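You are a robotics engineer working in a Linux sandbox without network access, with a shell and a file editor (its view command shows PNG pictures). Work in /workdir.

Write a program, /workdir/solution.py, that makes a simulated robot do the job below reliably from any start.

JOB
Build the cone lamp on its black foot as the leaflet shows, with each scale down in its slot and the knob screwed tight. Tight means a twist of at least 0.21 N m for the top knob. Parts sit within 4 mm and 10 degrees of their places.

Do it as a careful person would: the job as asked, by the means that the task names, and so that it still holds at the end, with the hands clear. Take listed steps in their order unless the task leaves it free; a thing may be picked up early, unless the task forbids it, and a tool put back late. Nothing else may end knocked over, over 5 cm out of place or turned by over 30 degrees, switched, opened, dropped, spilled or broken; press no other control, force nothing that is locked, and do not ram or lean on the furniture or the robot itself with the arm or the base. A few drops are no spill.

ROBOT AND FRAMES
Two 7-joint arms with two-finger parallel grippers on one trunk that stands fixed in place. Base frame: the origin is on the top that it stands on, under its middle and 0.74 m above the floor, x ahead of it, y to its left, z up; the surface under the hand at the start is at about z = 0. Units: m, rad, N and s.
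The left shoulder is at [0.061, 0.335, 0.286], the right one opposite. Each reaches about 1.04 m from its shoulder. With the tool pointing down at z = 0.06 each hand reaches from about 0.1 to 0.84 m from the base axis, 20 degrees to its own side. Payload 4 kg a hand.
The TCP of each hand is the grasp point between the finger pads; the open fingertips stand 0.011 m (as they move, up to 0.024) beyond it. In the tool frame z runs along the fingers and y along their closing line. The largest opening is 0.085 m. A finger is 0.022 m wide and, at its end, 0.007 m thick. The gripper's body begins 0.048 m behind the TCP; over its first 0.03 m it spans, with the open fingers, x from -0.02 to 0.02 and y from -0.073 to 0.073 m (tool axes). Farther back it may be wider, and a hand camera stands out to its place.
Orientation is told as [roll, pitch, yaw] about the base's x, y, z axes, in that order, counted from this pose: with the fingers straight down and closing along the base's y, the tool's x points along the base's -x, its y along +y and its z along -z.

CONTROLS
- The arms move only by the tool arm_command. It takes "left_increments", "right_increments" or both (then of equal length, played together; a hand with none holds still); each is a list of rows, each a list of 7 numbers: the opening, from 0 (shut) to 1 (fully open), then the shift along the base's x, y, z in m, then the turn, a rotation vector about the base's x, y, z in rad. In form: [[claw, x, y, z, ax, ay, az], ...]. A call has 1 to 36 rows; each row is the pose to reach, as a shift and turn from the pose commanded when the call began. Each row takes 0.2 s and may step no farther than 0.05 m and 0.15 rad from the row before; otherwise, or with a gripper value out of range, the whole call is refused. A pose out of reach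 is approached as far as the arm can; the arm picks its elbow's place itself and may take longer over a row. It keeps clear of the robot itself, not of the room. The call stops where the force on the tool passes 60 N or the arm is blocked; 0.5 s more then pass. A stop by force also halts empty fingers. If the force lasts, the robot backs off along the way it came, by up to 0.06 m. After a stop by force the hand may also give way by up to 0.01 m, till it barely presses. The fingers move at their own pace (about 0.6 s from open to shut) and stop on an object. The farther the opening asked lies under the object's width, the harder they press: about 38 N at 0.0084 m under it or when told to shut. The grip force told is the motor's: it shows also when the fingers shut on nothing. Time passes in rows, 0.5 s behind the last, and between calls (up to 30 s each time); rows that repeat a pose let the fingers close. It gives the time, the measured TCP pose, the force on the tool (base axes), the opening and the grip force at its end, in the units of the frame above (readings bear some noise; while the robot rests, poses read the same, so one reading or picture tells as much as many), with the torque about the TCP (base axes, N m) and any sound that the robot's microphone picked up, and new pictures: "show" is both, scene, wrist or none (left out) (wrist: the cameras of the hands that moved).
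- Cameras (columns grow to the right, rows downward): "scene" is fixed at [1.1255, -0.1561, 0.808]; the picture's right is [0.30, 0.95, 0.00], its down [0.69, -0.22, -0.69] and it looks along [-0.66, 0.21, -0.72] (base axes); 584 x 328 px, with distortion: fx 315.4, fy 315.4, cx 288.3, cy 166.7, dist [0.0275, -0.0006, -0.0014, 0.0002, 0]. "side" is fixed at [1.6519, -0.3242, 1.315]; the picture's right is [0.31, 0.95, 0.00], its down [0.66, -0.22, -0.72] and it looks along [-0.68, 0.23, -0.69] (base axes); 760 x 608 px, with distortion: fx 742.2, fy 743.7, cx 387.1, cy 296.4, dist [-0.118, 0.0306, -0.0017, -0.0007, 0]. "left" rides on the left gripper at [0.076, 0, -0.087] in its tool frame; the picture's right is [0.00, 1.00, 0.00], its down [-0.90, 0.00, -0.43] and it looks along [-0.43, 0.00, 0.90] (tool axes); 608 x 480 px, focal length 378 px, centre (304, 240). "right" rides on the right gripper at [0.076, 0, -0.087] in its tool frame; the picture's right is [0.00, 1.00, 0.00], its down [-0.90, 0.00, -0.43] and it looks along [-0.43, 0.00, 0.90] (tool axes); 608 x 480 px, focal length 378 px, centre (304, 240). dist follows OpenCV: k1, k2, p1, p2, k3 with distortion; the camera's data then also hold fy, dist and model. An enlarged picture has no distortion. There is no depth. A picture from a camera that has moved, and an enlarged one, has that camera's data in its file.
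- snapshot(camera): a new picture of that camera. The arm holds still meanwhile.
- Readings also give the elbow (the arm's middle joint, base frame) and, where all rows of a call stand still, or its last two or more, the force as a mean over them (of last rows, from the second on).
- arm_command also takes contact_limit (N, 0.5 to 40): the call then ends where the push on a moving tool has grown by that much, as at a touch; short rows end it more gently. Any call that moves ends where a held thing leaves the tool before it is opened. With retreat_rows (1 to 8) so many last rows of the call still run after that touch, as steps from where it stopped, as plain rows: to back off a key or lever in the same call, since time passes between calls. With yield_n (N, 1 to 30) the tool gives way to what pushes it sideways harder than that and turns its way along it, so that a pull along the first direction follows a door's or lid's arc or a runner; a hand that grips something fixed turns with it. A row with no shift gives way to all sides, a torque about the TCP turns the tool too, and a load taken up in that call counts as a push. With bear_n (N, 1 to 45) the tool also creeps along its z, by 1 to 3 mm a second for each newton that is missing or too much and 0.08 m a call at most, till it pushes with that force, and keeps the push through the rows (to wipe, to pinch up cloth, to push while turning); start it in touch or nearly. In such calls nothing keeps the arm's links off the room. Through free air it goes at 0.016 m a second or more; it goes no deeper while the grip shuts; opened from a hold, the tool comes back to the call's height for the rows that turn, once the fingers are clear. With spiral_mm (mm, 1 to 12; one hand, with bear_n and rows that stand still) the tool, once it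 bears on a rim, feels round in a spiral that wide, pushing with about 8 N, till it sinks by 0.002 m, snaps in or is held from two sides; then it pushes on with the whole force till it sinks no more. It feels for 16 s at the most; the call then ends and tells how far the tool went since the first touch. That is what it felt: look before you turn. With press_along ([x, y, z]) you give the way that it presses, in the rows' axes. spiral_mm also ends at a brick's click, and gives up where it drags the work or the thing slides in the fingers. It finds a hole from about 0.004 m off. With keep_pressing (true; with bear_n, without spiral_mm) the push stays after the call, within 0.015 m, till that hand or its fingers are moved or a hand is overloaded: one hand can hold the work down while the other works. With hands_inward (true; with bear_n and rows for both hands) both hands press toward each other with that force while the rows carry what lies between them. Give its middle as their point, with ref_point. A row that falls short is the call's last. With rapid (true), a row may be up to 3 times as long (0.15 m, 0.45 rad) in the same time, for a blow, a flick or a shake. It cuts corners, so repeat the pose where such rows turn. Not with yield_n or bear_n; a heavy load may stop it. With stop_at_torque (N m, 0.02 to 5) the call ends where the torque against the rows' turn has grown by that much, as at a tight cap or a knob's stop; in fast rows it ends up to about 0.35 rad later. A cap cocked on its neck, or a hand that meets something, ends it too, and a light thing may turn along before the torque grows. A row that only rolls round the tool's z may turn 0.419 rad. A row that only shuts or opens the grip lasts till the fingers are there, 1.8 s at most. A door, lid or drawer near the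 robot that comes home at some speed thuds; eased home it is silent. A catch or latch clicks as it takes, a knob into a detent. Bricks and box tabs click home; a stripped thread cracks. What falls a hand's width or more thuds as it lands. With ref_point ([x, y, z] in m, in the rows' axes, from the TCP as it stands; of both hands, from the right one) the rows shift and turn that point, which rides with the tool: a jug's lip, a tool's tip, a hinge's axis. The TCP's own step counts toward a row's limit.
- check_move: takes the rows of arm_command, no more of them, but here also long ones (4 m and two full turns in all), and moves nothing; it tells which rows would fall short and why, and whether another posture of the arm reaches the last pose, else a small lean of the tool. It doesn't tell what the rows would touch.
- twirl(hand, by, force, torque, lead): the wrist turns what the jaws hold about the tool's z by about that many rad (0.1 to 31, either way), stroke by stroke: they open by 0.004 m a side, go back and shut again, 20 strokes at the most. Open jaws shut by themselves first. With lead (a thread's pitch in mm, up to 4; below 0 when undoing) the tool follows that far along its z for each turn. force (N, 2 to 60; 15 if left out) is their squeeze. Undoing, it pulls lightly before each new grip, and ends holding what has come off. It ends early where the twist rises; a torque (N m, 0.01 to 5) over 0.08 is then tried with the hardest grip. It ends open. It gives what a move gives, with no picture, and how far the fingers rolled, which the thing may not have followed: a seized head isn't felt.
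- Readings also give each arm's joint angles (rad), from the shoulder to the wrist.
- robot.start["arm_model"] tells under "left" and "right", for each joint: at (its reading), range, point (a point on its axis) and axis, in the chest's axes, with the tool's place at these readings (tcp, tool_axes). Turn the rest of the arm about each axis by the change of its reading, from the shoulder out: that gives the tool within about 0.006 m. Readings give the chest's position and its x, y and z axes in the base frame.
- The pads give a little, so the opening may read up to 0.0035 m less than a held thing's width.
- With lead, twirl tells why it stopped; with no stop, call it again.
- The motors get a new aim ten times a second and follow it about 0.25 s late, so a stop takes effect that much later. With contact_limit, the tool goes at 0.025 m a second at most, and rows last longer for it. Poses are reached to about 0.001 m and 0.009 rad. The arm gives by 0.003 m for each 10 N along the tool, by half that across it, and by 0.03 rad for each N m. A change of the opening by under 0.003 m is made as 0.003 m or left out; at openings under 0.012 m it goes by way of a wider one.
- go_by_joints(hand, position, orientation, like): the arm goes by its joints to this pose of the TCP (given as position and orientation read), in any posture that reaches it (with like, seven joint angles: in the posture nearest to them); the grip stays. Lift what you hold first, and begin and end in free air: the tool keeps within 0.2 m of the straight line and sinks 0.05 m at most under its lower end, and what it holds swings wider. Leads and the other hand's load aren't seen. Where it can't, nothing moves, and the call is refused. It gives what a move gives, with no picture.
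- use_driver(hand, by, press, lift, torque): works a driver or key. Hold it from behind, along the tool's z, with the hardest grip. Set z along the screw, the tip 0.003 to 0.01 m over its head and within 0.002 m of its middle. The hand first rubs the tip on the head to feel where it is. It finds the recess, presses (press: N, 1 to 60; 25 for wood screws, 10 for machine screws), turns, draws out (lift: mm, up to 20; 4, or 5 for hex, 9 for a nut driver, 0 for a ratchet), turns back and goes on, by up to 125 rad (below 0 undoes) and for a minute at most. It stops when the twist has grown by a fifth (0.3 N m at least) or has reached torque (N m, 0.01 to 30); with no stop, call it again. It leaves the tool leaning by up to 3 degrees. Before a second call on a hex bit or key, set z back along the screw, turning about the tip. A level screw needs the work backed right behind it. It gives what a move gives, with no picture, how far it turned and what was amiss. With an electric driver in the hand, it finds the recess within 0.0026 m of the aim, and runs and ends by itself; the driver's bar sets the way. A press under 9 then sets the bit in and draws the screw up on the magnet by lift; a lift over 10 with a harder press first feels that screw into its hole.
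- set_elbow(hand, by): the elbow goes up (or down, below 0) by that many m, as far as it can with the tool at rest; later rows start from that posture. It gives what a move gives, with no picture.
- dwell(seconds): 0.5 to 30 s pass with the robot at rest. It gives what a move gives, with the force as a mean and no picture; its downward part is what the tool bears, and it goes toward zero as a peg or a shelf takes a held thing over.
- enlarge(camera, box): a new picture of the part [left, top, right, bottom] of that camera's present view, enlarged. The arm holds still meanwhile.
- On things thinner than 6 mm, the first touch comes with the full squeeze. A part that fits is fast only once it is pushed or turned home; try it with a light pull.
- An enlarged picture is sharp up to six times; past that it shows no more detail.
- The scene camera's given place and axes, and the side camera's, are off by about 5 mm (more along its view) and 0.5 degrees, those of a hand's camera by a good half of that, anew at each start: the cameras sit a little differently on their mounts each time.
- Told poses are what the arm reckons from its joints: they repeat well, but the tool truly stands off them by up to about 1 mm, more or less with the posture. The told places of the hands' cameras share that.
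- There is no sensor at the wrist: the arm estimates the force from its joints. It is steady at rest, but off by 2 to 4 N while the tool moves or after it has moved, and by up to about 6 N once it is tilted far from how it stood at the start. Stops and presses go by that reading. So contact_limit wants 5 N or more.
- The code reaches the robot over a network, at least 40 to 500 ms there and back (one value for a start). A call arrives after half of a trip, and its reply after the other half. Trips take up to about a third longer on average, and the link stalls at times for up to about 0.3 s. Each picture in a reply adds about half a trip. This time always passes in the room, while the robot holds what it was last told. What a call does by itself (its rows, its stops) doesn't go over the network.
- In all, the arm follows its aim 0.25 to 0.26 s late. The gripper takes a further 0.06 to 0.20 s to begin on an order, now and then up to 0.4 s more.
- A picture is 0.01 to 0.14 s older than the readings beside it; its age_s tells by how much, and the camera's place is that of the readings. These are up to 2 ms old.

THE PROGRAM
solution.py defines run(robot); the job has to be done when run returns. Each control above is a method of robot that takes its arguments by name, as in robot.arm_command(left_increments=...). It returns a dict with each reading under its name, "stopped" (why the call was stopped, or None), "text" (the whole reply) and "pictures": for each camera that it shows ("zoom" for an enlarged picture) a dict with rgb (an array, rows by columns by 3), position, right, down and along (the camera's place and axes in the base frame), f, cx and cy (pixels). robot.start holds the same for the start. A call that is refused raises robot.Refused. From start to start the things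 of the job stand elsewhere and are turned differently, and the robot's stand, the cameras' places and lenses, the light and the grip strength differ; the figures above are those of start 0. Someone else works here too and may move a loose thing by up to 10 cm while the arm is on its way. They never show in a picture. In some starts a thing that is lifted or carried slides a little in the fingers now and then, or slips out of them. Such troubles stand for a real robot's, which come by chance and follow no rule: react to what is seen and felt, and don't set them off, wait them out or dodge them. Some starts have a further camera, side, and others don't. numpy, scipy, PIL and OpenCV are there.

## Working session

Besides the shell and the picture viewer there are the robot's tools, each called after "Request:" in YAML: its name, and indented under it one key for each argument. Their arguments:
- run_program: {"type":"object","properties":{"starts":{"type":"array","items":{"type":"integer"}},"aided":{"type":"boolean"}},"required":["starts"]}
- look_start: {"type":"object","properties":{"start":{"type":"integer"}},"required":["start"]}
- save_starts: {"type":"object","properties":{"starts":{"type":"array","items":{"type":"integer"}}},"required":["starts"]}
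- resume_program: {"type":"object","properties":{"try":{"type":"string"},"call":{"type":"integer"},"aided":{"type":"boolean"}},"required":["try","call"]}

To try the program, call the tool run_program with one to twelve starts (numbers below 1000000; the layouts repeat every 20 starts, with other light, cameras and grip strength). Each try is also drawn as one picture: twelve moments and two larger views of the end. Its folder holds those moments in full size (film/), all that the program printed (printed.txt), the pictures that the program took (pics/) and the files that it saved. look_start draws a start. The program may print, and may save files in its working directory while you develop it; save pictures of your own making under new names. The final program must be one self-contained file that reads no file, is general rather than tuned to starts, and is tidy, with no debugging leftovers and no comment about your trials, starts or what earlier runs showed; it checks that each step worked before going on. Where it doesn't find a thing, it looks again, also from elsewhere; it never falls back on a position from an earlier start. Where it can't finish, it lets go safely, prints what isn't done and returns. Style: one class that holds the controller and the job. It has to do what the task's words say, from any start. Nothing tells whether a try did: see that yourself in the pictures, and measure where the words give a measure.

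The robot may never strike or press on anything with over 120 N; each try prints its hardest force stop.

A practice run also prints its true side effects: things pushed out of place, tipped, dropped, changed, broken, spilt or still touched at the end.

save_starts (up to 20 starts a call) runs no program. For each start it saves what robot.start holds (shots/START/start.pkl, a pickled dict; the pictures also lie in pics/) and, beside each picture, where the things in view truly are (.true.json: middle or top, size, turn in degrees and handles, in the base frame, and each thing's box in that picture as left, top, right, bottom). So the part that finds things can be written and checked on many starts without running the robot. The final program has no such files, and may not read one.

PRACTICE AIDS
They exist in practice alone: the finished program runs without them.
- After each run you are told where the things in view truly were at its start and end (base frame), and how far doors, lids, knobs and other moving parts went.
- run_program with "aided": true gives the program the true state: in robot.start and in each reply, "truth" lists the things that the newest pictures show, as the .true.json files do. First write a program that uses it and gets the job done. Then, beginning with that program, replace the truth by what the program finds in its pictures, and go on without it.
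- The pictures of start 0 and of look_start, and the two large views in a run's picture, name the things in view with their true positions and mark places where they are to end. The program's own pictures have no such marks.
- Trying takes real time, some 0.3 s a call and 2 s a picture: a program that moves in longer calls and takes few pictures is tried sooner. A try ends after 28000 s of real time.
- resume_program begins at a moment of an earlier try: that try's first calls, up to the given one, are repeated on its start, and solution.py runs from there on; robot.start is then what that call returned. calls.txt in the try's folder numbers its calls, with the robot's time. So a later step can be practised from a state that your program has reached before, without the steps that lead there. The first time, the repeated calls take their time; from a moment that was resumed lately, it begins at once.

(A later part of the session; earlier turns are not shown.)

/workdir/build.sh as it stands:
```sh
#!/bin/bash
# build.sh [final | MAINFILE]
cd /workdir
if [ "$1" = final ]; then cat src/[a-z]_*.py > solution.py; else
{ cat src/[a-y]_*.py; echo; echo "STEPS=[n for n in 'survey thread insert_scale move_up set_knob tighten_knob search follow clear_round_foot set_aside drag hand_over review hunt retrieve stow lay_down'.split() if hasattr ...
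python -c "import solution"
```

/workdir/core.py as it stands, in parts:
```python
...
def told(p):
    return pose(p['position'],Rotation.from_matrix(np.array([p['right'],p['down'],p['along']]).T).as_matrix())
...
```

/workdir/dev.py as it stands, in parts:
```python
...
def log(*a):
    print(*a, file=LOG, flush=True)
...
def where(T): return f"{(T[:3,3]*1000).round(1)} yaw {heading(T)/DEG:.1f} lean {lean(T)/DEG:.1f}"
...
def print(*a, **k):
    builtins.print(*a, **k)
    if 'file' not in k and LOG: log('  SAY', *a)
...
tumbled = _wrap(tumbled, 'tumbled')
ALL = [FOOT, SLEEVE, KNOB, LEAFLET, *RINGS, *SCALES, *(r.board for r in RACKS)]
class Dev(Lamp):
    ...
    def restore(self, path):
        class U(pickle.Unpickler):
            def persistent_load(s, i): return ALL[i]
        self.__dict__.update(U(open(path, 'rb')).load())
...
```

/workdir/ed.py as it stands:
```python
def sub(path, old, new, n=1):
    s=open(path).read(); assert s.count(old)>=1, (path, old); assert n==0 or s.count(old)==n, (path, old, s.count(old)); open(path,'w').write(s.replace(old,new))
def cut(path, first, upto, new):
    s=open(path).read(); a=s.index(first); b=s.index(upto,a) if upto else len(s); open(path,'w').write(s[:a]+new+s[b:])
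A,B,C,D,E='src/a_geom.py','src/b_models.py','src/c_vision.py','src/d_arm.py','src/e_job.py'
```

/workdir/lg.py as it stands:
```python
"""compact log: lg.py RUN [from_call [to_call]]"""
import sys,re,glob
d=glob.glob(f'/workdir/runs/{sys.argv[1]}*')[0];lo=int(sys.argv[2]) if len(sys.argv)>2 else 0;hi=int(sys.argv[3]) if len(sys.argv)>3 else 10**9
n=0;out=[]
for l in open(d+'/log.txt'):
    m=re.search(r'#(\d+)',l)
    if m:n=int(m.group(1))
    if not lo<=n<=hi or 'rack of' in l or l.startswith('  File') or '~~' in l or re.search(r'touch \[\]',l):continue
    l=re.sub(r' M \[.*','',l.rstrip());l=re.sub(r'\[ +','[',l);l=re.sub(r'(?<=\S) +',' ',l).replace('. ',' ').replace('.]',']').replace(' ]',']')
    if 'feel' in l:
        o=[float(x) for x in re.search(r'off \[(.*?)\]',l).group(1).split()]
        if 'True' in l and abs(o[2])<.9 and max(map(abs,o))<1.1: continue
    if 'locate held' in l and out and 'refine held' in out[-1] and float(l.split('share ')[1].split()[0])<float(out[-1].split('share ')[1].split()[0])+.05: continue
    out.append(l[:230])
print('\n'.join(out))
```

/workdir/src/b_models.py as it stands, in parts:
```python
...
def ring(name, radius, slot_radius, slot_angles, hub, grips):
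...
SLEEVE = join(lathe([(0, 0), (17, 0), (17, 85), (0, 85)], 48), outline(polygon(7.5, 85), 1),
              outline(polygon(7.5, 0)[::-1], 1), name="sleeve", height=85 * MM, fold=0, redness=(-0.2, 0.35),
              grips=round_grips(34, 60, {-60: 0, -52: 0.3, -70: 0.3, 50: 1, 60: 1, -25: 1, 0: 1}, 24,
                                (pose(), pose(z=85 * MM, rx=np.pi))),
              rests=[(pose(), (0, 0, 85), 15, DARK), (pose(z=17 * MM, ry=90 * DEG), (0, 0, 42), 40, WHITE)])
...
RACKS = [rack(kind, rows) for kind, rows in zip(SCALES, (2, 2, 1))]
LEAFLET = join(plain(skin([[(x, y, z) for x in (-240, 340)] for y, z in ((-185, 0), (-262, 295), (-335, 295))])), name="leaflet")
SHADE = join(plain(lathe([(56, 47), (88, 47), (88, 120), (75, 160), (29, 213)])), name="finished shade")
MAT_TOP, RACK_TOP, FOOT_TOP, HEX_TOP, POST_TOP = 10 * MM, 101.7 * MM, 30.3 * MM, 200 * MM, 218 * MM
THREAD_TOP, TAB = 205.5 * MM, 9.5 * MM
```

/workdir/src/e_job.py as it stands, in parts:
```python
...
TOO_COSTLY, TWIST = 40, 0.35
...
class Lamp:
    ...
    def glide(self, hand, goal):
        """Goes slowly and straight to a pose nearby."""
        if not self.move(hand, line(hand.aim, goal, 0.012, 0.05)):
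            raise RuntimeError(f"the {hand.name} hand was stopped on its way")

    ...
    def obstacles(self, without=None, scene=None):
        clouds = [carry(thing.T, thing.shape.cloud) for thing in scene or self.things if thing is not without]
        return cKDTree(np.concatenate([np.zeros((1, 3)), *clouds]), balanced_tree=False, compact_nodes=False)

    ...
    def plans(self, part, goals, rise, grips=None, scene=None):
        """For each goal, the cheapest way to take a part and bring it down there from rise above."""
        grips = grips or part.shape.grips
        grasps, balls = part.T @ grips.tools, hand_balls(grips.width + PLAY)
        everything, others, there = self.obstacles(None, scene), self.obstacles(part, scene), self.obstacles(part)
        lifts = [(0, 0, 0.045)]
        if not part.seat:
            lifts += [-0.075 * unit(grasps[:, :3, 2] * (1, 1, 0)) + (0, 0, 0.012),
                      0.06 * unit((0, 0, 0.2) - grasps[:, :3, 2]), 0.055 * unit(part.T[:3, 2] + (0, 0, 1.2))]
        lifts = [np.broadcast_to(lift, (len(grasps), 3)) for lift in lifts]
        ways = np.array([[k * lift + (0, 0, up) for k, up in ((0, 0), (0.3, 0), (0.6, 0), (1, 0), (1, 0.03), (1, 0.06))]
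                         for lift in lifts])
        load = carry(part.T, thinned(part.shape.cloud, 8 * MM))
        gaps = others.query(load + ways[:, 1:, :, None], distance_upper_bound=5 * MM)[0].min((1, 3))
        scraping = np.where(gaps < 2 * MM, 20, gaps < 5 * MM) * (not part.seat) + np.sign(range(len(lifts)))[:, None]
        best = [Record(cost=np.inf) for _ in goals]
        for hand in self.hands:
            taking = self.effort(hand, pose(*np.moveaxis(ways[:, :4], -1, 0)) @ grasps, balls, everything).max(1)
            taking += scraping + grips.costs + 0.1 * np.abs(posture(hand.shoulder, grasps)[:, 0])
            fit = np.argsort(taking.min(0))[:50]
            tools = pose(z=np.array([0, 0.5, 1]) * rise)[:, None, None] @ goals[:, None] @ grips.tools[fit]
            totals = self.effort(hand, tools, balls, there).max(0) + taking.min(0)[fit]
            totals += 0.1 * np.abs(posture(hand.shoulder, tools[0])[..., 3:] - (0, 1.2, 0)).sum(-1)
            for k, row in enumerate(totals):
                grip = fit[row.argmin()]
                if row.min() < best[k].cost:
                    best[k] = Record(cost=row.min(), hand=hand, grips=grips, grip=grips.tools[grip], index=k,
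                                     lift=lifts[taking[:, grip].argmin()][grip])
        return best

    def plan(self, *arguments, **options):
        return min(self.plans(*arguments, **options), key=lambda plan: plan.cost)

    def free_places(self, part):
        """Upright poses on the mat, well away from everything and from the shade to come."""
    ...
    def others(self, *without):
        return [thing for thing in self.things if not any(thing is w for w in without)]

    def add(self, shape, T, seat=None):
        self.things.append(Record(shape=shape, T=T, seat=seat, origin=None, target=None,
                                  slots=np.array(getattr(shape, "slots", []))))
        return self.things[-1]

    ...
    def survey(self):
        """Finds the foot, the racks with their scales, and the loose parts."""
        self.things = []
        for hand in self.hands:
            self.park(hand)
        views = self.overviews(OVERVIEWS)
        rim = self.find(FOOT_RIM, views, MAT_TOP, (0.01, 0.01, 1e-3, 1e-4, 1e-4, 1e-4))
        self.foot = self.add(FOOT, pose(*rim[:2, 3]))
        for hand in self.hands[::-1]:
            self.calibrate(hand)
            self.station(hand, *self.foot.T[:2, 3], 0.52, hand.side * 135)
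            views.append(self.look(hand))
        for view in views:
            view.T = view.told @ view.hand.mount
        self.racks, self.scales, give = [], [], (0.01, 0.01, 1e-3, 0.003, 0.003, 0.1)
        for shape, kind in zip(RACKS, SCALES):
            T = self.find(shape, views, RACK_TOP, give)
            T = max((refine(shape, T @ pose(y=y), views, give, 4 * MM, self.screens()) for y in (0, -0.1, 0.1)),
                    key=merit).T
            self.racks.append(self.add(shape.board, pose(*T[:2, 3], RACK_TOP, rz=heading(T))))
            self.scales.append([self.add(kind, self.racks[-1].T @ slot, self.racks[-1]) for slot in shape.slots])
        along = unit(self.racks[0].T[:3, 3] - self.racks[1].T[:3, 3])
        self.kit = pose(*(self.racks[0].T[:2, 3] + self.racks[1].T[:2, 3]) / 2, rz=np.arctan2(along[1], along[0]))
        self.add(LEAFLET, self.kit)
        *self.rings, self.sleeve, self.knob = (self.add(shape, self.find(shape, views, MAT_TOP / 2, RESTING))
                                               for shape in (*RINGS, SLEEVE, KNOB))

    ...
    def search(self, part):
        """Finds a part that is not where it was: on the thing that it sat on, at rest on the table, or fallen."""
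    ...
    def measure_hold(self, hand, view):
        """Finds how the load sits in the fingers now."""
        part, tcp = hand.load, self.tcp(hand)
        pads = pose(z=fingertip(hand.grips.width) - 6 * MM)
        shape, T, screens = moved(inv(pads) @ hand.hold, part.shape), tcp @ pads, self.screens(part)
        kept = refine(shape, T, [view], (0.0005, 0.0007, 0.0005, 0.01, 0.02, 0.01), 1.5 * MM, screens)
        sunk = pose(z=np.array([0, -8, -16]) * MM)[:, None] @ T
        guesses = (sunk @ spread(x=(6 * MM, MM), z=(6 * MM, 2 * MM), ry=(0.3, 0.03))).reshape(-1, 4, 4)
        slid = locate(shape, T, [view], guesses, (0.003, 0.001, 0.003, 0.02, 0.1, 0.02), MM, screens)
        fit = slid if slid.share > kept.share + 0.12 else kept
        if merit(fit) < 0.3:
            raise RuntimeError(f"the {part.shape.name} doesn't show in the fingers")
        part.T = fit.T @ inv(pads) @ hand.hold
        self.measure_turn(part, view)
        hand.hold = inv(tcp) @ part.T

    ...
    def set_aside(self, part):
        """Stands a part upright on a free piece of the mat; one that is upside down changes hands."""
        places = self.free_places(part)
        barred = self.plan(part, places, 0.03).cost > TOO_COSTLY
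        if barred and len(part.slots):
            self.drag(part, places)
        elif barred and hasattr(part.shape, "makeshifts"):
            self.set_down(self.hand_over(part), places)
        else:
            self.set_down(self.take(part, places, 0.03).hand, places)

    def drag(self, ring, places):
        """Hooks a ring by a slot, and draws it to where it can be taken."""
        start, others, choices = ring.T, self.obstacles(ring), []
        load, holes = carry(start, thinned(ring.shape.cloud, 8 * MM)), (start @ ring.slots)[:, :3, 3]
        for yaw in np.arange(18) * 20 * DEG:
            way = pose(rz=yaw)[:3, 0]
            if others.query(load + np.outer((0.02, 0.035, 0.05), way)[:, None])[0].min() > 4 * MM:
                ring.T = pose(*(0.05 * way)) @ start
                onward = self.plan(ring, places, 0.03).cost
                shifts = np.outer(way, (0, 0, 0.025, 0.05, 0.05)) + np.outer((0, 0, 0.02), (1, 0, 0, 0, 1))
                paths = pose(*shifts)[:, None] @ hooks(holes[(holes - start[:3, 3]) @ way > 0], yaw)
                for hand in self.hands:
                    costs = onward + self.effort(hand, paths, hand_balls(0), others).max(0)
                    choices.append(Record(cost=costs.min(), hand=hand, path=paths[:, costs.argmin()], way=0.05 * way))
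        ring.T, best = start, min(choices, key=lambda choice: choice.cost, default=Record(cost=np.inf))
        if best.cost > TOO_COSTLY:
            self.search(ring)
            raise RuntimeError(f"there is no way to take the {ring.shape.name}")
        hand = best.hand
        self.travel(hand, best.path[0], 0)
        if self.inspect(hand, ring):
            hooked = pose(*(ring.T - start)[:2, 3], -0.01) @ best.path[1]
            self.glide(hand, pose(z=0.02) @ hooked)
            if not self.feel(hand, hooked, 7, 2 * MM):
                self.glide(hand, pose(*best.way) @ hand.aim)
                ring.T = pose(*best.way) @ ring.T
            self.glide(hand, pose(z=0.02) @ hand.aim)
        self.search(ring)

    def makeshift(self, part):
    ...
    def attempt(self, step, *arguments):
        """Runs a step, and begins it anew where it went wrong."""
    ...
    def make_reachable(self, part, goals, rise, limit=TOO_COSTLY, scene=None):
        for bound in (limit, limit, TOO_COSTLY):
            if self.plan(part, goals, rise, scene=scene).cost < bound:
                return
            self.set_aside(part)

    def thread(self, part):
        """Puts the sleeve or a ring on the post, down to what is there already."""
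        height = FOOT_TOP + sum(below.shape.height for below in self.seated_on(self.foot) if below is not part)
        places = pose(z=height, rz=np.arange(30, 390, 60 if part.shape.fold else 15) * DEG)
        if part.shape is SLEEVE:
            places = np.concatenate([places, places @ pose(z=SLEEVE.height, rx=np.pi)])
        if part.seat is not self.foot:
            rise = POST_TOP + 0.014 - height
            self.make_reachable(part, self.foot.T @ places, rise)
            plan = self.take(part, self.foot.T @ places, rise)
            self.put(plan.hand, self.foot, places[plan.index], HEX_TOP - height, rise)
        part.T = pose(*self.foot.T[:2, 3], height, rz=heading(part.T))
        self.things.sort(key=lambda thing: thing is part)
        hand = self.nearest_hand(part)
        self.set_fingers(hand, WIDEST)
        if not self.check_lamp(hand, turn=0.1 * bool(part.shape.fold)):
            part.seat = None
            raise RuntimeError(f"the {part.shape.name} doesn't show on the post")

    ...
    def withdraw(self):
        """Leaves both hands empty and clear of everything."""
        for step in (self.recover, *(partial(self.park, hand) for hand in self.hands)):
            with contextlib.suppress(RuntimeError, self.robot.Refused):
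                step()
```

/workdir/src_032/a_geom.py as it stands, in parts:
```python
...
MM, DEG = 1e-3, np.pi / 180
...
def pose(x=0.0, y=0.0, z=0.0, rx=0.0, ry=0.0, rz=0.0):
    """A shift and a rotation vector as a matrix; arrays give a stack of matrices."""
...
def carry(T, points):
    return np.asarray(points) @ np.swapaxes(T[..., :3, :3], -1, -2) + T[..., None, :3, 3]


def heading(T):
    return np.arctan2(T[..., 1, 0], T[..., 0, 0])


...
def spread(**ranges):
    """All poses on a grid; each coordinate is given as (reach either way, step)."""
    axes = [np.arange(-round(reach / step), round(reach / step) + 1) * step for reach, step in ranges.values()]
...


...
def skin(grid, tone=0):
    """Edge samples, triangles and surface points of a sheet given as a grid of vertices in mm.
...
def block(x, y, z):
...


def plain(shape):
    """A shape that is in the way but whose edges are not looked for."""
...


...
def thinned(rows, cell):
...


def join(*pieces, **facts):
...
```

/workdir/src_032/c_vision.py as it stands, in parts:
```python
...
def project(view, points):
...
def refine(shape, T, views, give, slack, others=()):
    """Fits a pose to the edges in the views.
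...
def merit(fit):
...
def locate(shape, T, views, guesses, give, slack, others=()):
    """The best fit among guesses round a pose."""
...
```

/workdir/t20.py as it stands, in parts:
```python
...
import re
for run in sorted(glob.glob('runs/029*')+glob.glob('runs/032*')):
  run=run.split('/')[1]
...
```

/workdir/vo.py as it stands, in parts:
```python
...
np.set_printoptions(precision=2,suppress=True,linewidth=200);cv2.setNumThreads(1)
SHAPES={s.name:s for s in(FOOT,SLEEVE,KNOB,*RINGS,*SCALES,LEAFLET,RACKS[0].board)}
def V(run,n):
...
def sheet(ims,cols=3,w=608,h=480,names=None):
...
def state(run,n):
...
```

View /workdir/v/a.png

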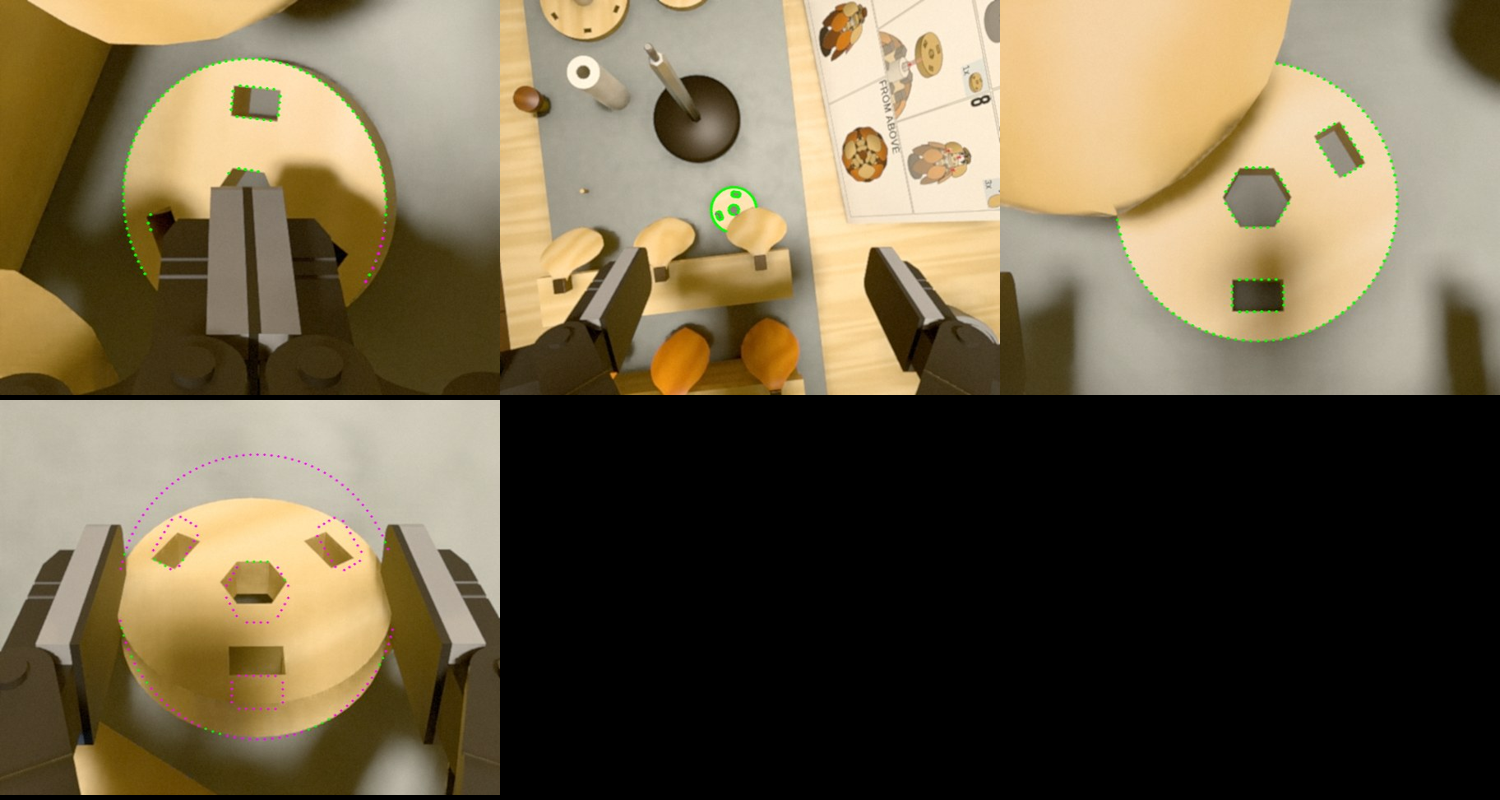

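```bash
cd /workdir && cat > e9.py <<'E'
from ed import *
cut(E,'        ways = np.array([[k * lift','        best = [Record(cost=np.inf)','''        stages = [(k / 9, 0) for k in range(10)] + [(1, k * 0.01) for k in range(1, 7)]
        ways = np.array([[k * lift + (0, 0, up) for k, up in stages] for lift in lifts])
        load = carry(part.T, thinned(part.shape.cloud, 8 * MM))
        gaps = others.query(load + ways[:, 2:, :, None], distance_upper_bound=5 * MM)[0].min((1, 3))
        scraping = np.where(gaps < 2.5 * MM, 20, gaps < 5 * MM) * (not part.seat) + np.sign(range(len(lifts)))[:, None]
''')
sub(E,'ways[:, :4]','ways[:, :10:3]')
sub(E,'''                self.glide(hand, pose(*best.way) @ hand.aim)
''','''                self.glide(hand, pose(z=-1.5 * MM) @ hand.aim)
                self.glide(hand, pose(*best.way) @ hand.aim)
''')
cut(E,'        kept = refine(shape, T, [view], (0.0005','        if merit(fit) < 0.3:\n            raise RuntimeError(f"the {part.shape.name} doesn','''        fit = refine(shape, T, [view], (0.0005, 0.0007, 0.0005, 0.01, 0.02, 0.01), 1.5 * MM, screens)
        sunk = pose(z=np.array([0, -8, -16]) * MM)[:, None] @ T
        for swing in (0.3, 1.1):
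            guesses = (sunk @ spread(x=(6 * MM, MM), z=(6 * MM, 2 * MM), ry=(swing, 0.03))).reshape(-1, 4, 4)
            slid = locate(shape, T, [view], guesses, (0.003, 0.001, 0.003, 0.02, 0.1, 0.02), MM, screens)
            fit = slid if slid.share > fit.share + 0.12 else fit
            if merit(fit) > 0.35:
                break
''')
sub(E,'''        barred = self.plan(part, places, 0.03).cost > TOO_COSTLY
        if barred and len(part.slots):
            self.drag(part, places)
        elif barred and hasattr(part.shape, "makeshifts"):''','''        cost = self.plan(part, places, 0.03).cost
        if cost > 10 and len(part.slots) and self.drag(part, places, min(cost, TOO_COSTLY)):
            self.search(part)
        elif cost > TOO_COSTLY and hasattr(part.shape, "makeshifts"):''')
sub(E,'''    def drag(self, ring, places):
        """Hooks a ring by a slot, and draws it to where it can be taken."""''','''    def drag(self, ring, places, limit):
        """Hooks a ring by a slot and draws it to where it is easier to take; tells whether there is such a way."""''')
sub(E,'''        if best.cost > TOO_COSTLY:
            self.search(ring)
            raise RuntimeError(f"there is no way to take the {ring.shape.name}")
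''','''        if best.cost > limit:
            return False
''')
sub(E,'''            self.glide(hand, pose(z=0.02) @ hand.aim)
        self.search(ring)
''','''            self.glide(hand, pose(z=0.02) @ hand.aim)
        return True
''')
sub(E,'for bound in (limit, limit, TOO_COSTLY):','for bound in (limit, limit, limit, TOO_COSTLY, TOO_COSTLY):')
sub(E,'''            places = np.concatenate([places, places @ pose(z=SLEEVE.height, rx=np.pi)])
''','''            places = np.concatenate([places, places @ pose(z=SLEEVE.height, rx=np.pi)])
        if part.shape.fold == 3:  # the leaflet has one small scale pointing to its reader's right
            places = places[np.cos(3 * heading(inv(self.kit) @ self.foot.T @ places)) < 0.1]
''')
E
python e9.py && cat > x4.py <<'E'
def MAIN(d):
    d.restore('/workdir/runs/034_start57/state61.pkl'); d.calls=61
    d.attempt(d.clear_round_foot); d.withdraw()
E
./build.sh x4.py; sed -e "s/glob.glob('runs\/029\*')+glob.glob('runs\/032\*')/glob.glob('runs\/034_start57')/" t20.py > t21.py; python t21.py
```

```text
034_start57 19 small ring [ -3.1  -4.3   0.7 -40.9  23.4   0.5] 0.86
034_start57 20 small ring [ -3.1  -4.4   0.6 -40.7  23.4   0.5] 0.86
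034_start57 27 large ring [ 0.3  0.2  0.1  0.  -0.  -0.1] 0.74
034_start57 53 medium ring [ 0.2  0.3 -0.2  0.   0.1 -0.1] 0.83
034_start57 78 small ring [-0.   0.1 -0.7 -0.1 -0.3  0. ] 0.55
```

Request:
resume_program:
  try: "034_start57"
  call: 61

```text
start 57: the program ran to its end; ended at 177 s after 36 calls; force stops 0; side effects: none; picture: runs/035_start57/film.png
truly, at the start (base frame, m): light sleeve middle [0.54, 0.013, 0.052], turned 175.0 degrees; large lamp ring middle [0.651, -0.064, 0.029], turned 135.0 degrees; large veneer scale middle [0.743, -0.135, 0.069], turned 135.0 degrees; large veneer scale middle [0.673, -0.206, 0.069], turned 135.0 degrees; large veneer scale middle [0.602, -0.277, 0.069], turned 135.0 degrees; large veneer scale middle [0.791, -0.183, 0.069], turned -45.0 degrees; large veneer scale middle [0.72, -0.253, 0.069], turned -45.0 degrees; large veneer scale middle [0.65, -0.324, 0.069], turned -45.0 degrees; medium lamp ring middle [0.572, -0.165, 0.027], turned -56.0 degrees; medium veneer scale middle [0.28, 0.328, 0.078], turned 135.0 degrees; medium veneer scale middle [0.209, 0.258, 0.078], turned 135.0 degrees; medium veneer scale middle [0.138, 0.187, 0.078], turned 135.0 degrees; medium veneer scale middle [0.335, 0.273, 0.078], turned -45.0 degrees; medium veneer scale middle [0.265, 0.202, 0.078], turned -45.0 degrees; medium veneer scale middle [0.194, 0.131, 0.078], turned -45.0 degrees; small lamp ring middle [0.329, 0.053, 0.014], turned 64.0 degrees
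truly, at the end (base frame, m): light sleeve middle [0.54, 0.013, 0.052], turned 175.0 degrees; large lamp ring middle [0.651, -0.064, 0.029], turned 135.0 degrees; large veneer scale middle [0.743, -0.135, 0.069], turned 135.0 degrees; large veneer scale middle [0.673, -0.206, 0.069], turned 135.0 degrees; large veneer scale middle [0.602, -0.277, 0.069], turned 135.0 degrees; large veneer scale middle [0.791, -0.183, 0.069], turned -45.0 degrees; large veneer scale middle [0.72, -0.253, 0.069], turned -45.0 degrees; large veneer scale middle [0.65, -0.324, 0.069], turned -45.0 degrees; medium lamp ring middle [0.572, -0.165, 0.027], turned -56.0 degrees; medium veneer scale middle [0.28, 0.328, 0.078], turned 135.0 degrees; medium veneer scale middle [0.209, 0.258, 0.078], turned 135.0 degrees; medium veneer scale middle [0.138, 0.187, 0.078], turned 135.0 degrees; medium veneer scale middle [0.335, 0.273, 0.078], turned -45.0 degrees; medium veneer scale middle [0.265, 0.202, 0.078], turned -45.0 degrees; medium veneer scale middle [0.194, 0.131, 0.078], turned -45.0 degrees; small lamp ring middle [0.511, 0.127, 0.023], turned 17.0 degrees
```

```bash
cd /workdir && python lg.py 035_start57 | grep -v "refine small ring" | cut -c1-170; python lg.py 034_start53 55 135 | grep -v "refine small ring" | cut -c1-170
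```

```text
clear_round_foot #61 t=97 cpu=0
   plan medium ring at [572.4 -164.7 10.1] yaw 4.4 lean 0.8: right cost 0.1 tool lean 24 lift [0 0 45] posture [0.5 1 -2.1]
   plan small ring at [329.2 53.5 10.9] yaw 64.7 lean 1.5: left cost 97.6 tool lean 20 lift [-14.6 -73.6 12] posture [0.3 0.8 -2.5]
set_aside small ring #61 t=97 cpu=1
   plan small ring at [329.2 53.5 10.9] yaw 64.7 lean 1.5: left cost 73.2 tool lean 49 lift [23.1 -32.2 45] posture [0.1 1.7 -3]
drag small ring #61 t=97 cpu=2
    locate small ring v16 [-0.1 -0.8 0.6 -1.5 -0.4 -0.2] share 0.87 n 111
    locate small ring v16 [0 -0 0 -0 -0 -0] share 0.87 n 111
    feel #67 False off [0 -1 5.4] F [-1.1 -3.4 0]
search small ring #70 t=123 cpu=11
    detect small ring v17 [326 7.4 14.2] yaw 47.0 lean 0.4 share 0.91 n 167
   plan small ring at [326 7.4 14.2] yaw 47.0 lean 0.4: left cost 88.2 tool lean 20 lift [-16.8 -73.1 12] posture [0.3 0.9 -2.6]
set_aside small ring #74 t=131 cpu=13
   plan small ring at [326 7.4 14.2] yaw 47.0 lean 0.4: right cost 2.3 tool lean 20 lift [22.6 -71.5 12] posture [0.9 0.4 -2]
   plan small ring at [326 7.4 14.2] yaw 47.0 lean 0.4: right cost 2.3 tool lean 20 lift [22.6 -71.5 12] posture [0.9 0.4 -2]
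    locate small ring v18 [-0.6 0.8 -4.3 0.2 -0.3 1.1] share 0.98 n 204
    locate small ring v18 [-0 -0 0 -0 -0 -0] share 0.98 n 204
    grip True w 56.0 f 33.5 F [-0.2 -1.7 1.7]
    refine held v19 [0.1 0.6 -0 -0.2 -0.1 -0.1] share 0.89 n 188
    locate small ring v19 [0 0 0 -0 -0 0] share 0.89 n 188
    feel #90 False off [1.1 0.5 16.9] F [0.3 -0.9 1.1]
   plan small ring at [509.9 127.8 23.9] yaw 15.2 lean 0.1: left cost 0.1 tool lean 0 lift [0 0 45] posture [0 0.7 0.3]
   plan knob at [609.4 83.2 8.2] yaw 20.1 lean 5.5: left cost 0.1 tool lean 5 lift [0 0 45] posture [-0 1.2 2.4]
end #97 t=177 cpu=15
clear_round_foot #58 t=89 cpu=11
   plan medium ring at [541.2 -173.3 9.5] yaw 15.0 lean 0.5: right cost 0.1 tool lean 25 lift [0 0 45] posture [0.7 0.7 -2.1]
   plan small ring at [409.4 124.3 10] yaw 113.3 lean 0.8: left cost 73.7 tool lean 54 lift [73.1 16.9 12] posture [-0.4 1.7 2.8]
set_aside small ring #58 t=89 cpu=12
   plan small ring at [409.4 124.3 10] yaw 113.3 lean 0.8: right cost 5.8 tool lean 48 lift [50.8 -55.2 12] posture [0.9 1.2 -2.4]
   plan small ring at [409.4 124.3 10] yaw 113.3 lean 0.8: right cost 5.8 tool lean 48 lift [50.8 -55.2 12] posture [0.9 1.2 -2.4]
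    locate small ring v16 [-0.7 0.2 0.3 0.6 0.3 0.2] share 0.99 n 204
    locate small ring v16 [-0 -0 0 0 0 0] share 0.99 n 204
    feel #66 True off [0.7 0.5 0.9] F [-0.4 1.1 1.9]
    grip True w 57.5 f 23.7 F [-0.4 1.4 2]
    refine held v17 [-0.3 0.9 0.5 -0.4 0.1 0.7] share 0.89 n 204
    locate small ring v17 [0 0 -0 0.1 -0 -0] share 0.89 n 204
    feel #74 True off [0.4 0.5 3.2] F [0.1 -0.1 7.5]
   plan small ring at [537.4 99.2 10.4] yaw 74.9 lean 0.1: left cost 0.1 tool lean 0 lift [0 0 45] posture [-0 0.8 0.9]
   plan knob at [536.4 259.2 33.7] yaw 6.4 lean 178.7: none
set_aside knob #78 t=139 cpu=14
   plan knob at [536.4 259.2 33.7] yaw 6.4 lean 178.7: none
hand_over knob #78 t=139 cpu=15
   plan knob at [536.4 259.2 33.7] yaw 6.4 lean 178.7: left cost 0.1 tool lean 1 lift [0 0 45] posture [0 0.7 0.1]
    locate knob v18 [0.3 0.7 -1.7 -0.7 -1.3 -7.6] share 0.64 n 150
    grip True w 17.6 f 26.2 F [-0.2 0 0.8]
    refine held v19 [-0.2 0.3 0 0 1.6 0.1] share 0.51 n 124
    locate knob v20 [0.4 -0.7 2.1 0 -1.1 0.1] share 0.96 n 116
    locate knob v21 [-0 -0 0.1 -0 -0 -0] share 0.89 n 123
    grip True w 31.3 f 26.1 F [-1.3 0.4 2.8]
    refine held v22 [-0.6 0.4 -0 0.1 -0.7 -0.1] share 0.70 n 120
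    feel #115 False off [0.2 0.4 3] F [-0.1 -0.5 2.7]
   plan knob at [466.8 114.1 10] yaw 15.3 lean 0.3: right cost 0.1 tool lean 0 lift [0 0 45] posture [0 1 -1.4]
thread sleeve #119 t=218 cpu=16
   plan sleeve at [635.5 69.7 9.4] yaw -6.4 lean 0.4: left cost 0.4 tool lean 60 lift [0 0 45] posture [-0.9 1.6 2.2]
   plan sleeve at [635.5 69.7 9.4] yaw -6.4 lean 0.4: left cost 0.4 tool lean 60 lift [0 0 45] posture [-0.9 1.6 2.2]
    locate sleeve v23 [-0.7 1.3 0.1 0 0.4 2.4] share 0.89 n 157
    grip True w 34.0 f 27.0 F [1.4 -0.6 3]
    locate foot v24 [0.2 1.2 -0.3 -0.1 -0.1 -0] share 0.57 n 77
    refine held v25 [-0.3 0.1 0.1 0 0.2 0] share 0.88 n 156
```

```bash
cd /workdir && python - <<'E'
from vo import *
ims=[];names=[]
for r in sorted(glob.glob('runs/034*')+glob.glob('runs/029_start32')+glob.glob('runs/029_start1[0459]')+glob.glob('runs/029_start6')):
    r=r.split('/')[1]
    n=min(int(f.split('state')[-1][:-4]) for f in glob.glob(f'runs/{r}/state*.pkl'))
    d=state(r,n); v=V(r,2); v.T=v.told@d.hands[0].mount
    X,Y=np.meshgrid(np.arange(-.16,-.04,.0005),np.arange(.06,.18,.0005))
    P=carry(d.kit,np.stack([X,Y,0*X+.01],-1).reshape(-1,3)); u=project(v,P).reshape(*X.shape,2).astype(np.float32)
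    ims.append(cv2.remap(v.rgb,u,None,cv2.INTER_CUBIC)); names.append(r)
sheet(ims,6,240,240,names)
E
```

```text
(no output)
```

View /workdir/v/a.png

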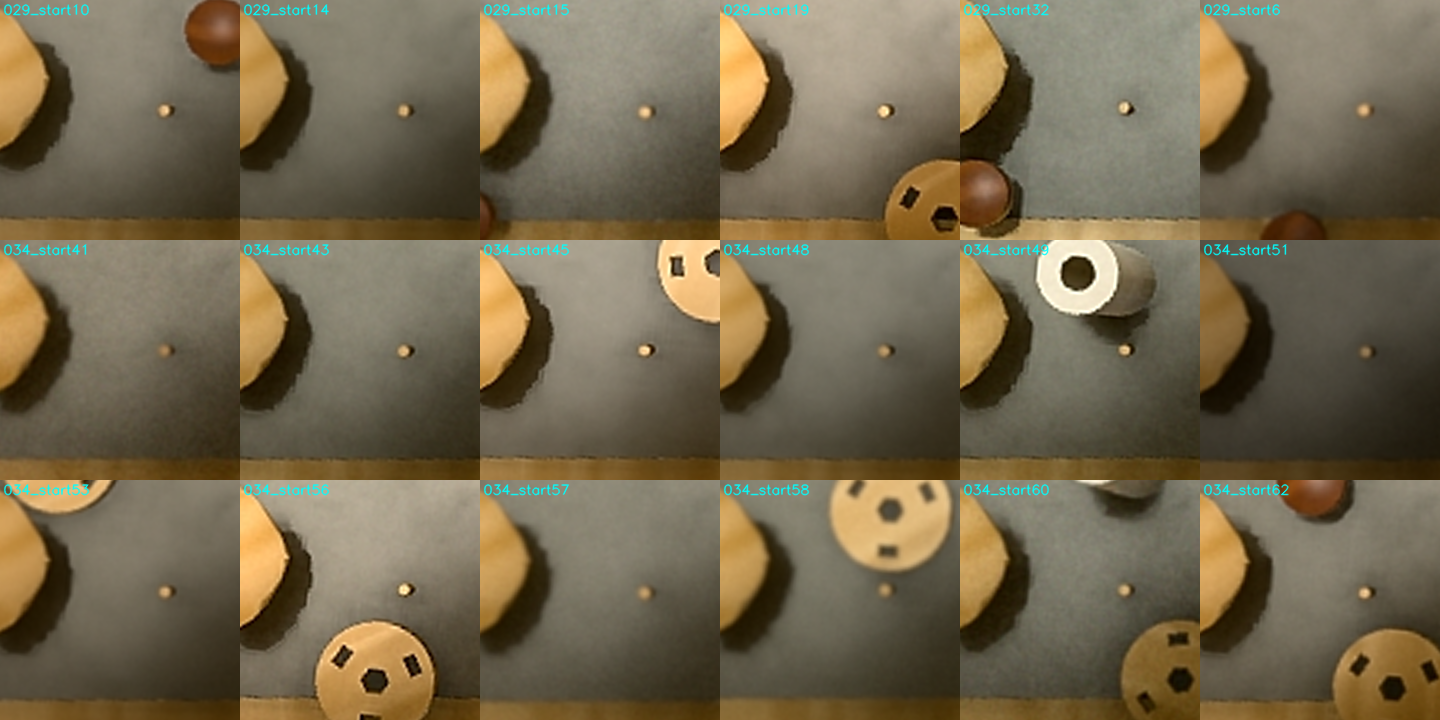

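```bash
cd /workdir && python - <<'E'
from ed import *
cut(B,'LEAFLET = ','SHADE = ','''LEAFLET = join(plain(skin([[(x, y, z) for x in (-240, 340)] for y, z in ((-185, 0), (-262, 295), (-335, 295))])),
               name="leaflet")
PEG = join(plain(block((-79, -74), (113, 118), (10, 24))), name="peg on the mat")
''')
sub(E,'''        self.add(LEAFLET, self.kit)
''','''        for fixture in (LEAFLET, PEG):
            self.add(fixture, self.kit)
''')
for f in ('dev.py','vo.py'): sub(f,'*(r.board for r in RACKS)]','*(r.board for r in RACKS), PEG]')
sub('vo.py','LEAFLET,RACKS[0].board)','LEAFLET,PEG,RACKS[0].board)')
E
./build.sh final; awk 'length>120{print FILENAME": "FNR": "length}' src/*.py
python - <<'E'
from vo import *
ims=[np.array(Image.open(sorted(glob.glob(f'runs/034_start{s}/film/*.png'))[-1]).convert('RGB')) for s in (53,56,60)]
print([i.shape for i in ims]); print(Image.open('runs/034_start53/film.png').size)
E
```

```text
src/b_models.py: 144: 121
src/b_models.py: 159: 121
src/d_arm.py: 37: 121
src/d_arm.py: 68: 123
src/e_job.py: 680: 121
[(400, 640, 3), (400, 640, 3), (400, 640, 3)]
(1280, 1000)
```

View /workdir/runs/034_start56/film.png

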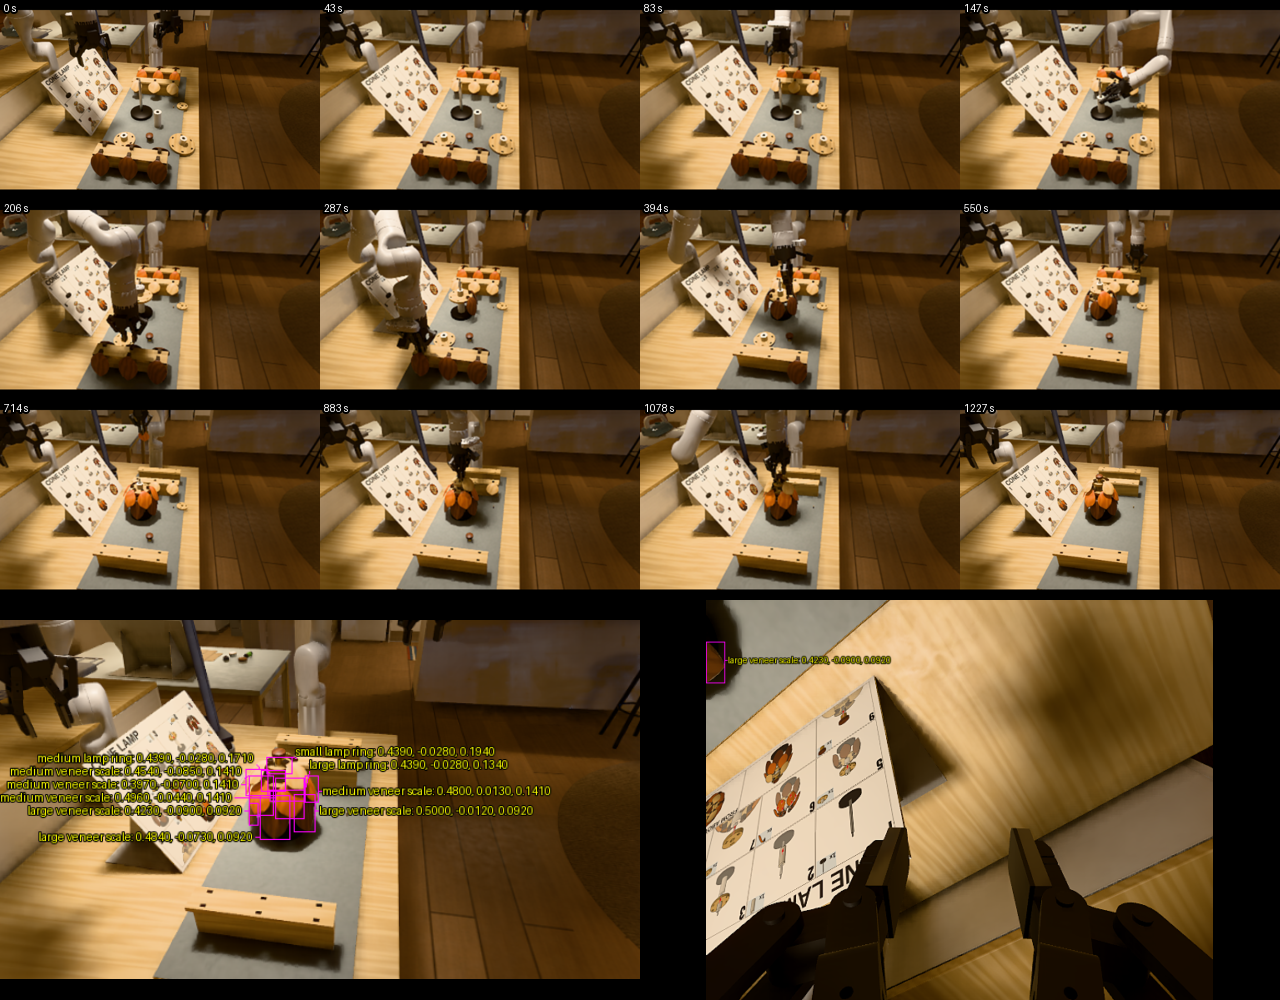

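```bash
cd /workdir && python - <<'E'
import json,glob,re,numpy as np
T={}
for s in range(20):
    t=json.load(open(sorted(glob.glob(f'/workdir/shots/{s}/**/*scene*.true.json',recursive=True))[0])); t=t if isinstance(t,list) else t['things']
    T[s]={k:np.array(x['centre'])*1000 for x in t for k,n in (('sleeve','light sleeve'),('large ring','large lamp ring'),('medium ring','medium lamp ring'),('small ring','small lamp ring')) if x['name']==n}
K={}
for f in sorted(glob.glob('runs/02[49]*/log.txt')+glob.glob('runs/03[0124]*/log.txt')):
    s=int(f.split('start')[1].split('/')[0]); seen=set(); out=[]
    for l in open(f):
        m=re.search(r'detect (.*?) v\d+ \[(.*?)\]',l)
        if m and m.group(1) not in seen:
            seen.add(m.group(1)); p=np.array(m.group(2).split(),float)
            ref=T[s%20].get(m.group(1))
            if ref is None: ref=K.setdefault((s%20,m.group(1)),p)
            d=np.linalg.norm((p-ref)[:2])
            if d>6 and not (m.group(1)=='sleeve' and abs(d-42)<4) and 'rack' not in m.group(1): out.append((m.group(1),round(d)))
        if l.startswith(('search','follow')): out.append(l.split(' t=')[0])
    if out: print(f.split('/')[1],out[:6])
E
```

```text
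024_start12 ['search small ring #415']
024_start13 ['search small ring #505', 'search small ring #511', 'search small ring #517', 'search small ring #523', 'search small ring #529', 'search small ring #535']
024_start16 ['search small ring #437', 'search small ring #443', 'search small ring #449', 'search small ring #455', 'search small ring #461', 'search small ring #467']
024_start5 ['search sleeve #59', 'search sleeve #67']
029_start17 [('small ring', 310)]
029_start33 [('foot', 11)]
032_start37 [('foot', 7), 'search small ring #68', 'search small ring #77', 'search small ring #86', 'search small ring #780', 'search small ring #783']
032_start40 ['search medium scale #415']
032_start44 ['search large scale #150', 'search small scale #754', 'search small scale #849', 'search small scale #899', 'search small scale #928']
034_start43 [('knob', 266)]
034_start56 [('foot', 7), 'search small ring #460', 'search small ring #477']
034_start57 ['search small ring #69']
034_start58 ['search medium ring #275']
034_start62 [('foot', 8)]
```

```bash
cd /workdir && python lg.py 034_start58 268 295 | cut -c1-170 | head -14; grep -E "knob" runs/034_start43/log.txt runs/024_start3/log.txt | cut -c1-190 | head -40; python lg.py 024_start12 408 425 | cut -c1-170| head; python lg.py 024_start5 52 75 | cut -c1-170| head -20
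```

```text
review large ring #268 t=521 cpu=19
    locate large ring v44 [-0.3 -0.6 0 0 -0 -0.2] share 0.73 n 216
    refine large scale v45 [-0.2 -0.1 -1.1 -2 0.3 -2.1] share 0.58 n 103
    refine large scale v45 [-0 0.2 0.1 0.1 0.1 -0] share 0.73 n 102
    refine large scale v45 [-0.2 -0 0.5 -0.1 0.2 -0.1] share 0.72 n 102
    refine large scale v45 [-0.2 -0.1 -0.3 0 0.1 -1.9] share 0.73 n 102
    refine large scale v45 [-0.3 -0.2 0.5 -0.3 -0.3 -1] share 0.60 n 102
    refine large scale v45 [-0.3 -0.2 0.5 0 -0 0.2] share 0.71 n 102
thread medium ring #272 t=527 cpu=19
   plan medium ring at [558.3 -172.6 11.3] yaw 37.3 lean 0.5: right cost 0.2 tool lean 25 lift [0 0 45] posture [0.7 0.7 -2]
   plan medium ring at [558.3 -172.6 11.3] yaw 37.3 lean 0.5: right cost 0.2 tool lean 25 lift [0 0 45] posture [0.7 0.7 -2]
    locate medium ring v46 [7.1 2.1 -0.4 1.6 2 0.2] share 0.02 n 316
search medium ring #275 t=534 cpu=20
    detect medium ring v47 [613.6 -189.4 11.4] yaw 38.6 lean 0.1 share 0.98 n 400
runs/034_start43/log.txt:    detect knob v15 [422.5 265.3   9. ] yaw 17.9 lean 1.6 share 0.79 n 281
runs/034_start43/log.txt:   plan knob at [422.5 265.3   9. ] yaw 17.9 lean 1.6: left cost 0.2 tool lean 2 lift [ 0.  0. 45.] posture [-0.1  0.4 -1.2]
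runs/034_start43/log.txt:set_knob  #546 t=861 cpu=27
runs/034_start43/log.txt:   plan knob at [422.5 265.3   9. ] yaw 17.9 lean 1.6: left cost 0.2 tool lean 2 lift [ 0.  0. 45.] posture [-0.1  0.4 -1.2]
runs/034_start43/log.txt:   plan knob at [422.5 265.3   9. ] yaw 17.9 lean 1.6: left cost 0.2 tool lean 2 lift [ 0.  0. 45.] posture [-0.1  0.4 -1.2]
runs/034_start43/log.txt:    locate knob v85 [ 0.1  0.6  0.9  1.4  0.7 -9. ] share 0.80 n 125
runs/034_start43/log.txt:   plan knob at [422.4 265.9  10. ] yaw 8.9 lean 0.3: left cost 0.3 tool lean 0 lift [ 0.  0. 45.] posture [-0.   0.5 -1.1]
runs/034_start43/log.txt:    locate knob v86 [ 0.3 -0.1 -0.3  0.  -0.1  0.2] share 0.86 n 125
runs/034_start43/log.txt:tighten_knob  #570 t=898 cpu=28
runs/034_start43/log.txt:    locate knob v89 [ 0.7 -0.3  0.1 -0.1 -0.2 -0.3] share 0.86 n 127
runs/034_start43/log.txt:    locate knob v90 [ 0.1  0.  -0.1 -0.1 -0.2  2.3] share 0.80 n 127
runs/034_start43/log.txt:    locate knob v91 [ 0.   0.1 -0.2 -0.1 -0.2  2.5] share 0.77 n 126
runs/034_start43/log.txt:    locate knob v92 [-0.2 -0.  -0.9 -0.1 -0.2 -6.1] share 0.78 n 126
runs/034_start43/log.txt:  SAY The lamp is built and the knob is tight.
runs/024_start3/log.txt:    detect knob v15 [235.6  76.6  35. ] yaw 14.0 lean 168.7 share 0.30 n 103
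runs/024_start3/log.txt:    detect knob v17 [422.3 264.5   9.6] yaw 16.9 lean 0.5 share 0.81 n 362
runs/024_start3/log.txt:clear_round_foot knob #117 t=226 cpu=16
runs/024_start3/log.txt:   plan knob at [422.3 264.5   9.6] yaw 16.9 lean 0.5: left cost 0.7 tool lean 1 lift [ 0.  0. 45.] posture [ 0.   0.5 -1.3]
runs/024_start3/log.txt:set_knob  #530 t=962 cpu=28
runs/024_start3/log.txt:   plan knob at [422.3 264.5   9.6] yaw 16.9 lean 0.5: left cost 0.7 tool lean 1 lift [ 0.  0. 45.] posture [ 0.   0.5 -1.3]
runs/024_start3/log.txt:    locate knob v81 [ 0.3  0.8  0.6 -0.3  0.7 -7.9] share 0.86 n 123
runs/024_start3/log.txt:tighten_knob  #553 t=1006 cpu=28
runs/024_start3/log.txt:    locate knob v84 [ 0.1 -0.2 -0.4  0.  -0.1 -0.1] share 0.89 n 127
runs/024_start3/log.txt:tighten_knob  #561 t=1088 cpu=29
runs/024_start3/log.txt:    self.attempt(self.tighten_knob)
runs/024_start3/log.txt:  File "solution.py", line 1184, in tighten_knob
runs/024_start3/log.txt:    self.travel(hand, pose(z=0.03) @ self.knob.T @ plan.grip, grips.width + PLAY)
thread small ring #409 t=652 cpu=24
   plan small ring at [513.1 46.2 10.5] yaw 14.7 lean 0.7: left cost 0.1 tool lean 1 lift [0 0 45] posture [-0 0.8 -0.8]
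    locate small ring v64 [-2.9 6.8 -7.6 -1 -1.1 -0.9] share 0.05 n 204
search small ring #415 t=663 cpu=24
    detect small ring v65 [282.2 -110 5] yaw 112.5 lean 0.0 share 0.00 n 0
    detect small ring v67 [366.1 -15.5 5.1] yaw 52.5 lean 0.5 share 0.45 n 53
    detect small ring v69 [543.3 -12 10.3] yaw 28.6 lean 0.5 share 0.92 n 961
   plan small ring at [543.3 -12 10.3] yaw 28.6 lean 0.5: left cost 0.1 tool lean 1 lift [0 0 45] posture [-0 0.9 -0.1]
    locate small ring v70 [0 -0.4 -0.2 0.5 -0.2 0.1] share 0.94 n 204
thread sleeve #55 t=95 cpu=12
   plan sleeve at [672.6 57 18.9] yaw 135.9 lean 90.3: left cost 0.8 tool lean 21 lift [0 0 45] posture [0.4 0.7 1.5]
    locate sleeve v16 [1.5 -0.4 -0.4 0.2 -0.1 3] share 0.00 n 160
search sleeve #59 t=112 cpu=13
    detect sleeve v17 [673.2 56.6 16.6] yaw 116.7 lean 88.9 share 0.72 n 162
   plan sleeve at [673.2 56.6 16.6] yaw 116.7 lean 88.9: left cost 0.8 tool lean 24 lift [0 0 45] posture [0.5 0.6 1.4]
    locate sleeve v18 [0.8 -0 0.5 -0.2 1 -3.9] share 0.00 n 160
search sleeve #67 t=128 cpu=13
    detect sleeve v19 [672.9 57.2 16.7] yaw 6.5 lean 88.8 share 0.72 n 161
   plan sleeve at [672.9 57.2 16.7] yaw 6.5 lean 88.8: left cost 0.8 tool lean 24 lift [0 0 45] posture [-0.4 1.3 -0.7]
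    locate sleeve v20 [-1.4 -0.8 0.4 -0.6 1.8 3.4] share 0.87 n 160
```

```bash
cd /workdir && nproc && grep -E "^(thread|set_knob)" runs/034_start62/log.txt && cat > t22.py <<'E'
from vo import *
import re,multiprocessing as mp
st=[int(m) for m in re.findall(r'^(?:thread|set_knob).*?#(\d+)',open('runs/034_start62/log.txt').read(),re.M)]
def job(a):
    k,y=a
    d=state('034_start62',st[k]); part=[d.sleeve,*d.rings,d.knob][k]
    d.things=[t for t in d.things if t is part or t.seat or not hasattr(t.shape,'rests')]; d.add(PEG,d.kit)
    class Stop(Exception):pass
    def stop(*a): raise Stop
    d.travel=stop
    rng=np.random.default_rng(int(y*1000+500)); row=''
    for x in np.arange(-.30,.281,.02):
        part.T=d.kit@pose(x,y,MAT_TOP*(abs(y)<.172),rz=rng.uniform(0,6.3))
        if d.obstacles(part).query(carry(part.T,part.shape.cloud))[0].min()<4*MM or norm((part.T-d.foot.T)[:2,3])<.06: row+=' '; continue
        goals=d.foot.T @ pose(z=POST_TOP, rz=np.arange(12) * 30 * DEG)
        if d.plan(part,goals,.01).cost<40: row+='.'; continue
        places=d.free_places(part)
        if d.plan(part,places,.03).cost<40: row+='a'; continue
        try: len(part.slots) and d.drag(part,places,40); row+='X'
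        except Stop: row+='d'
    return row
ys=np.arange(-.16,.221,.02)
ks=[int(a) for a in sys.argv[1:]]
with mp.Pool() as p: R=[p.map(job,[(k,y) for y in ys],1) for k in ks]
for y,*r in zip(ys,*R): print('%5.2f'%y,'|'.join(r))
E
time python t22.py 0 1 2 3 4
```

```text
2
thread sleeve #63 t=97 cpu=11
thread large ring #88 t=146 cpu=13
thread medium ring #277 t=434 cpu=18
thread small ring #445 t=688 cpu=23
set_knob  #541 t=825 cpu=27
Still running in the background as job /tmp/bash_jobs.1000/5697263a1560 (pid 3283).
```

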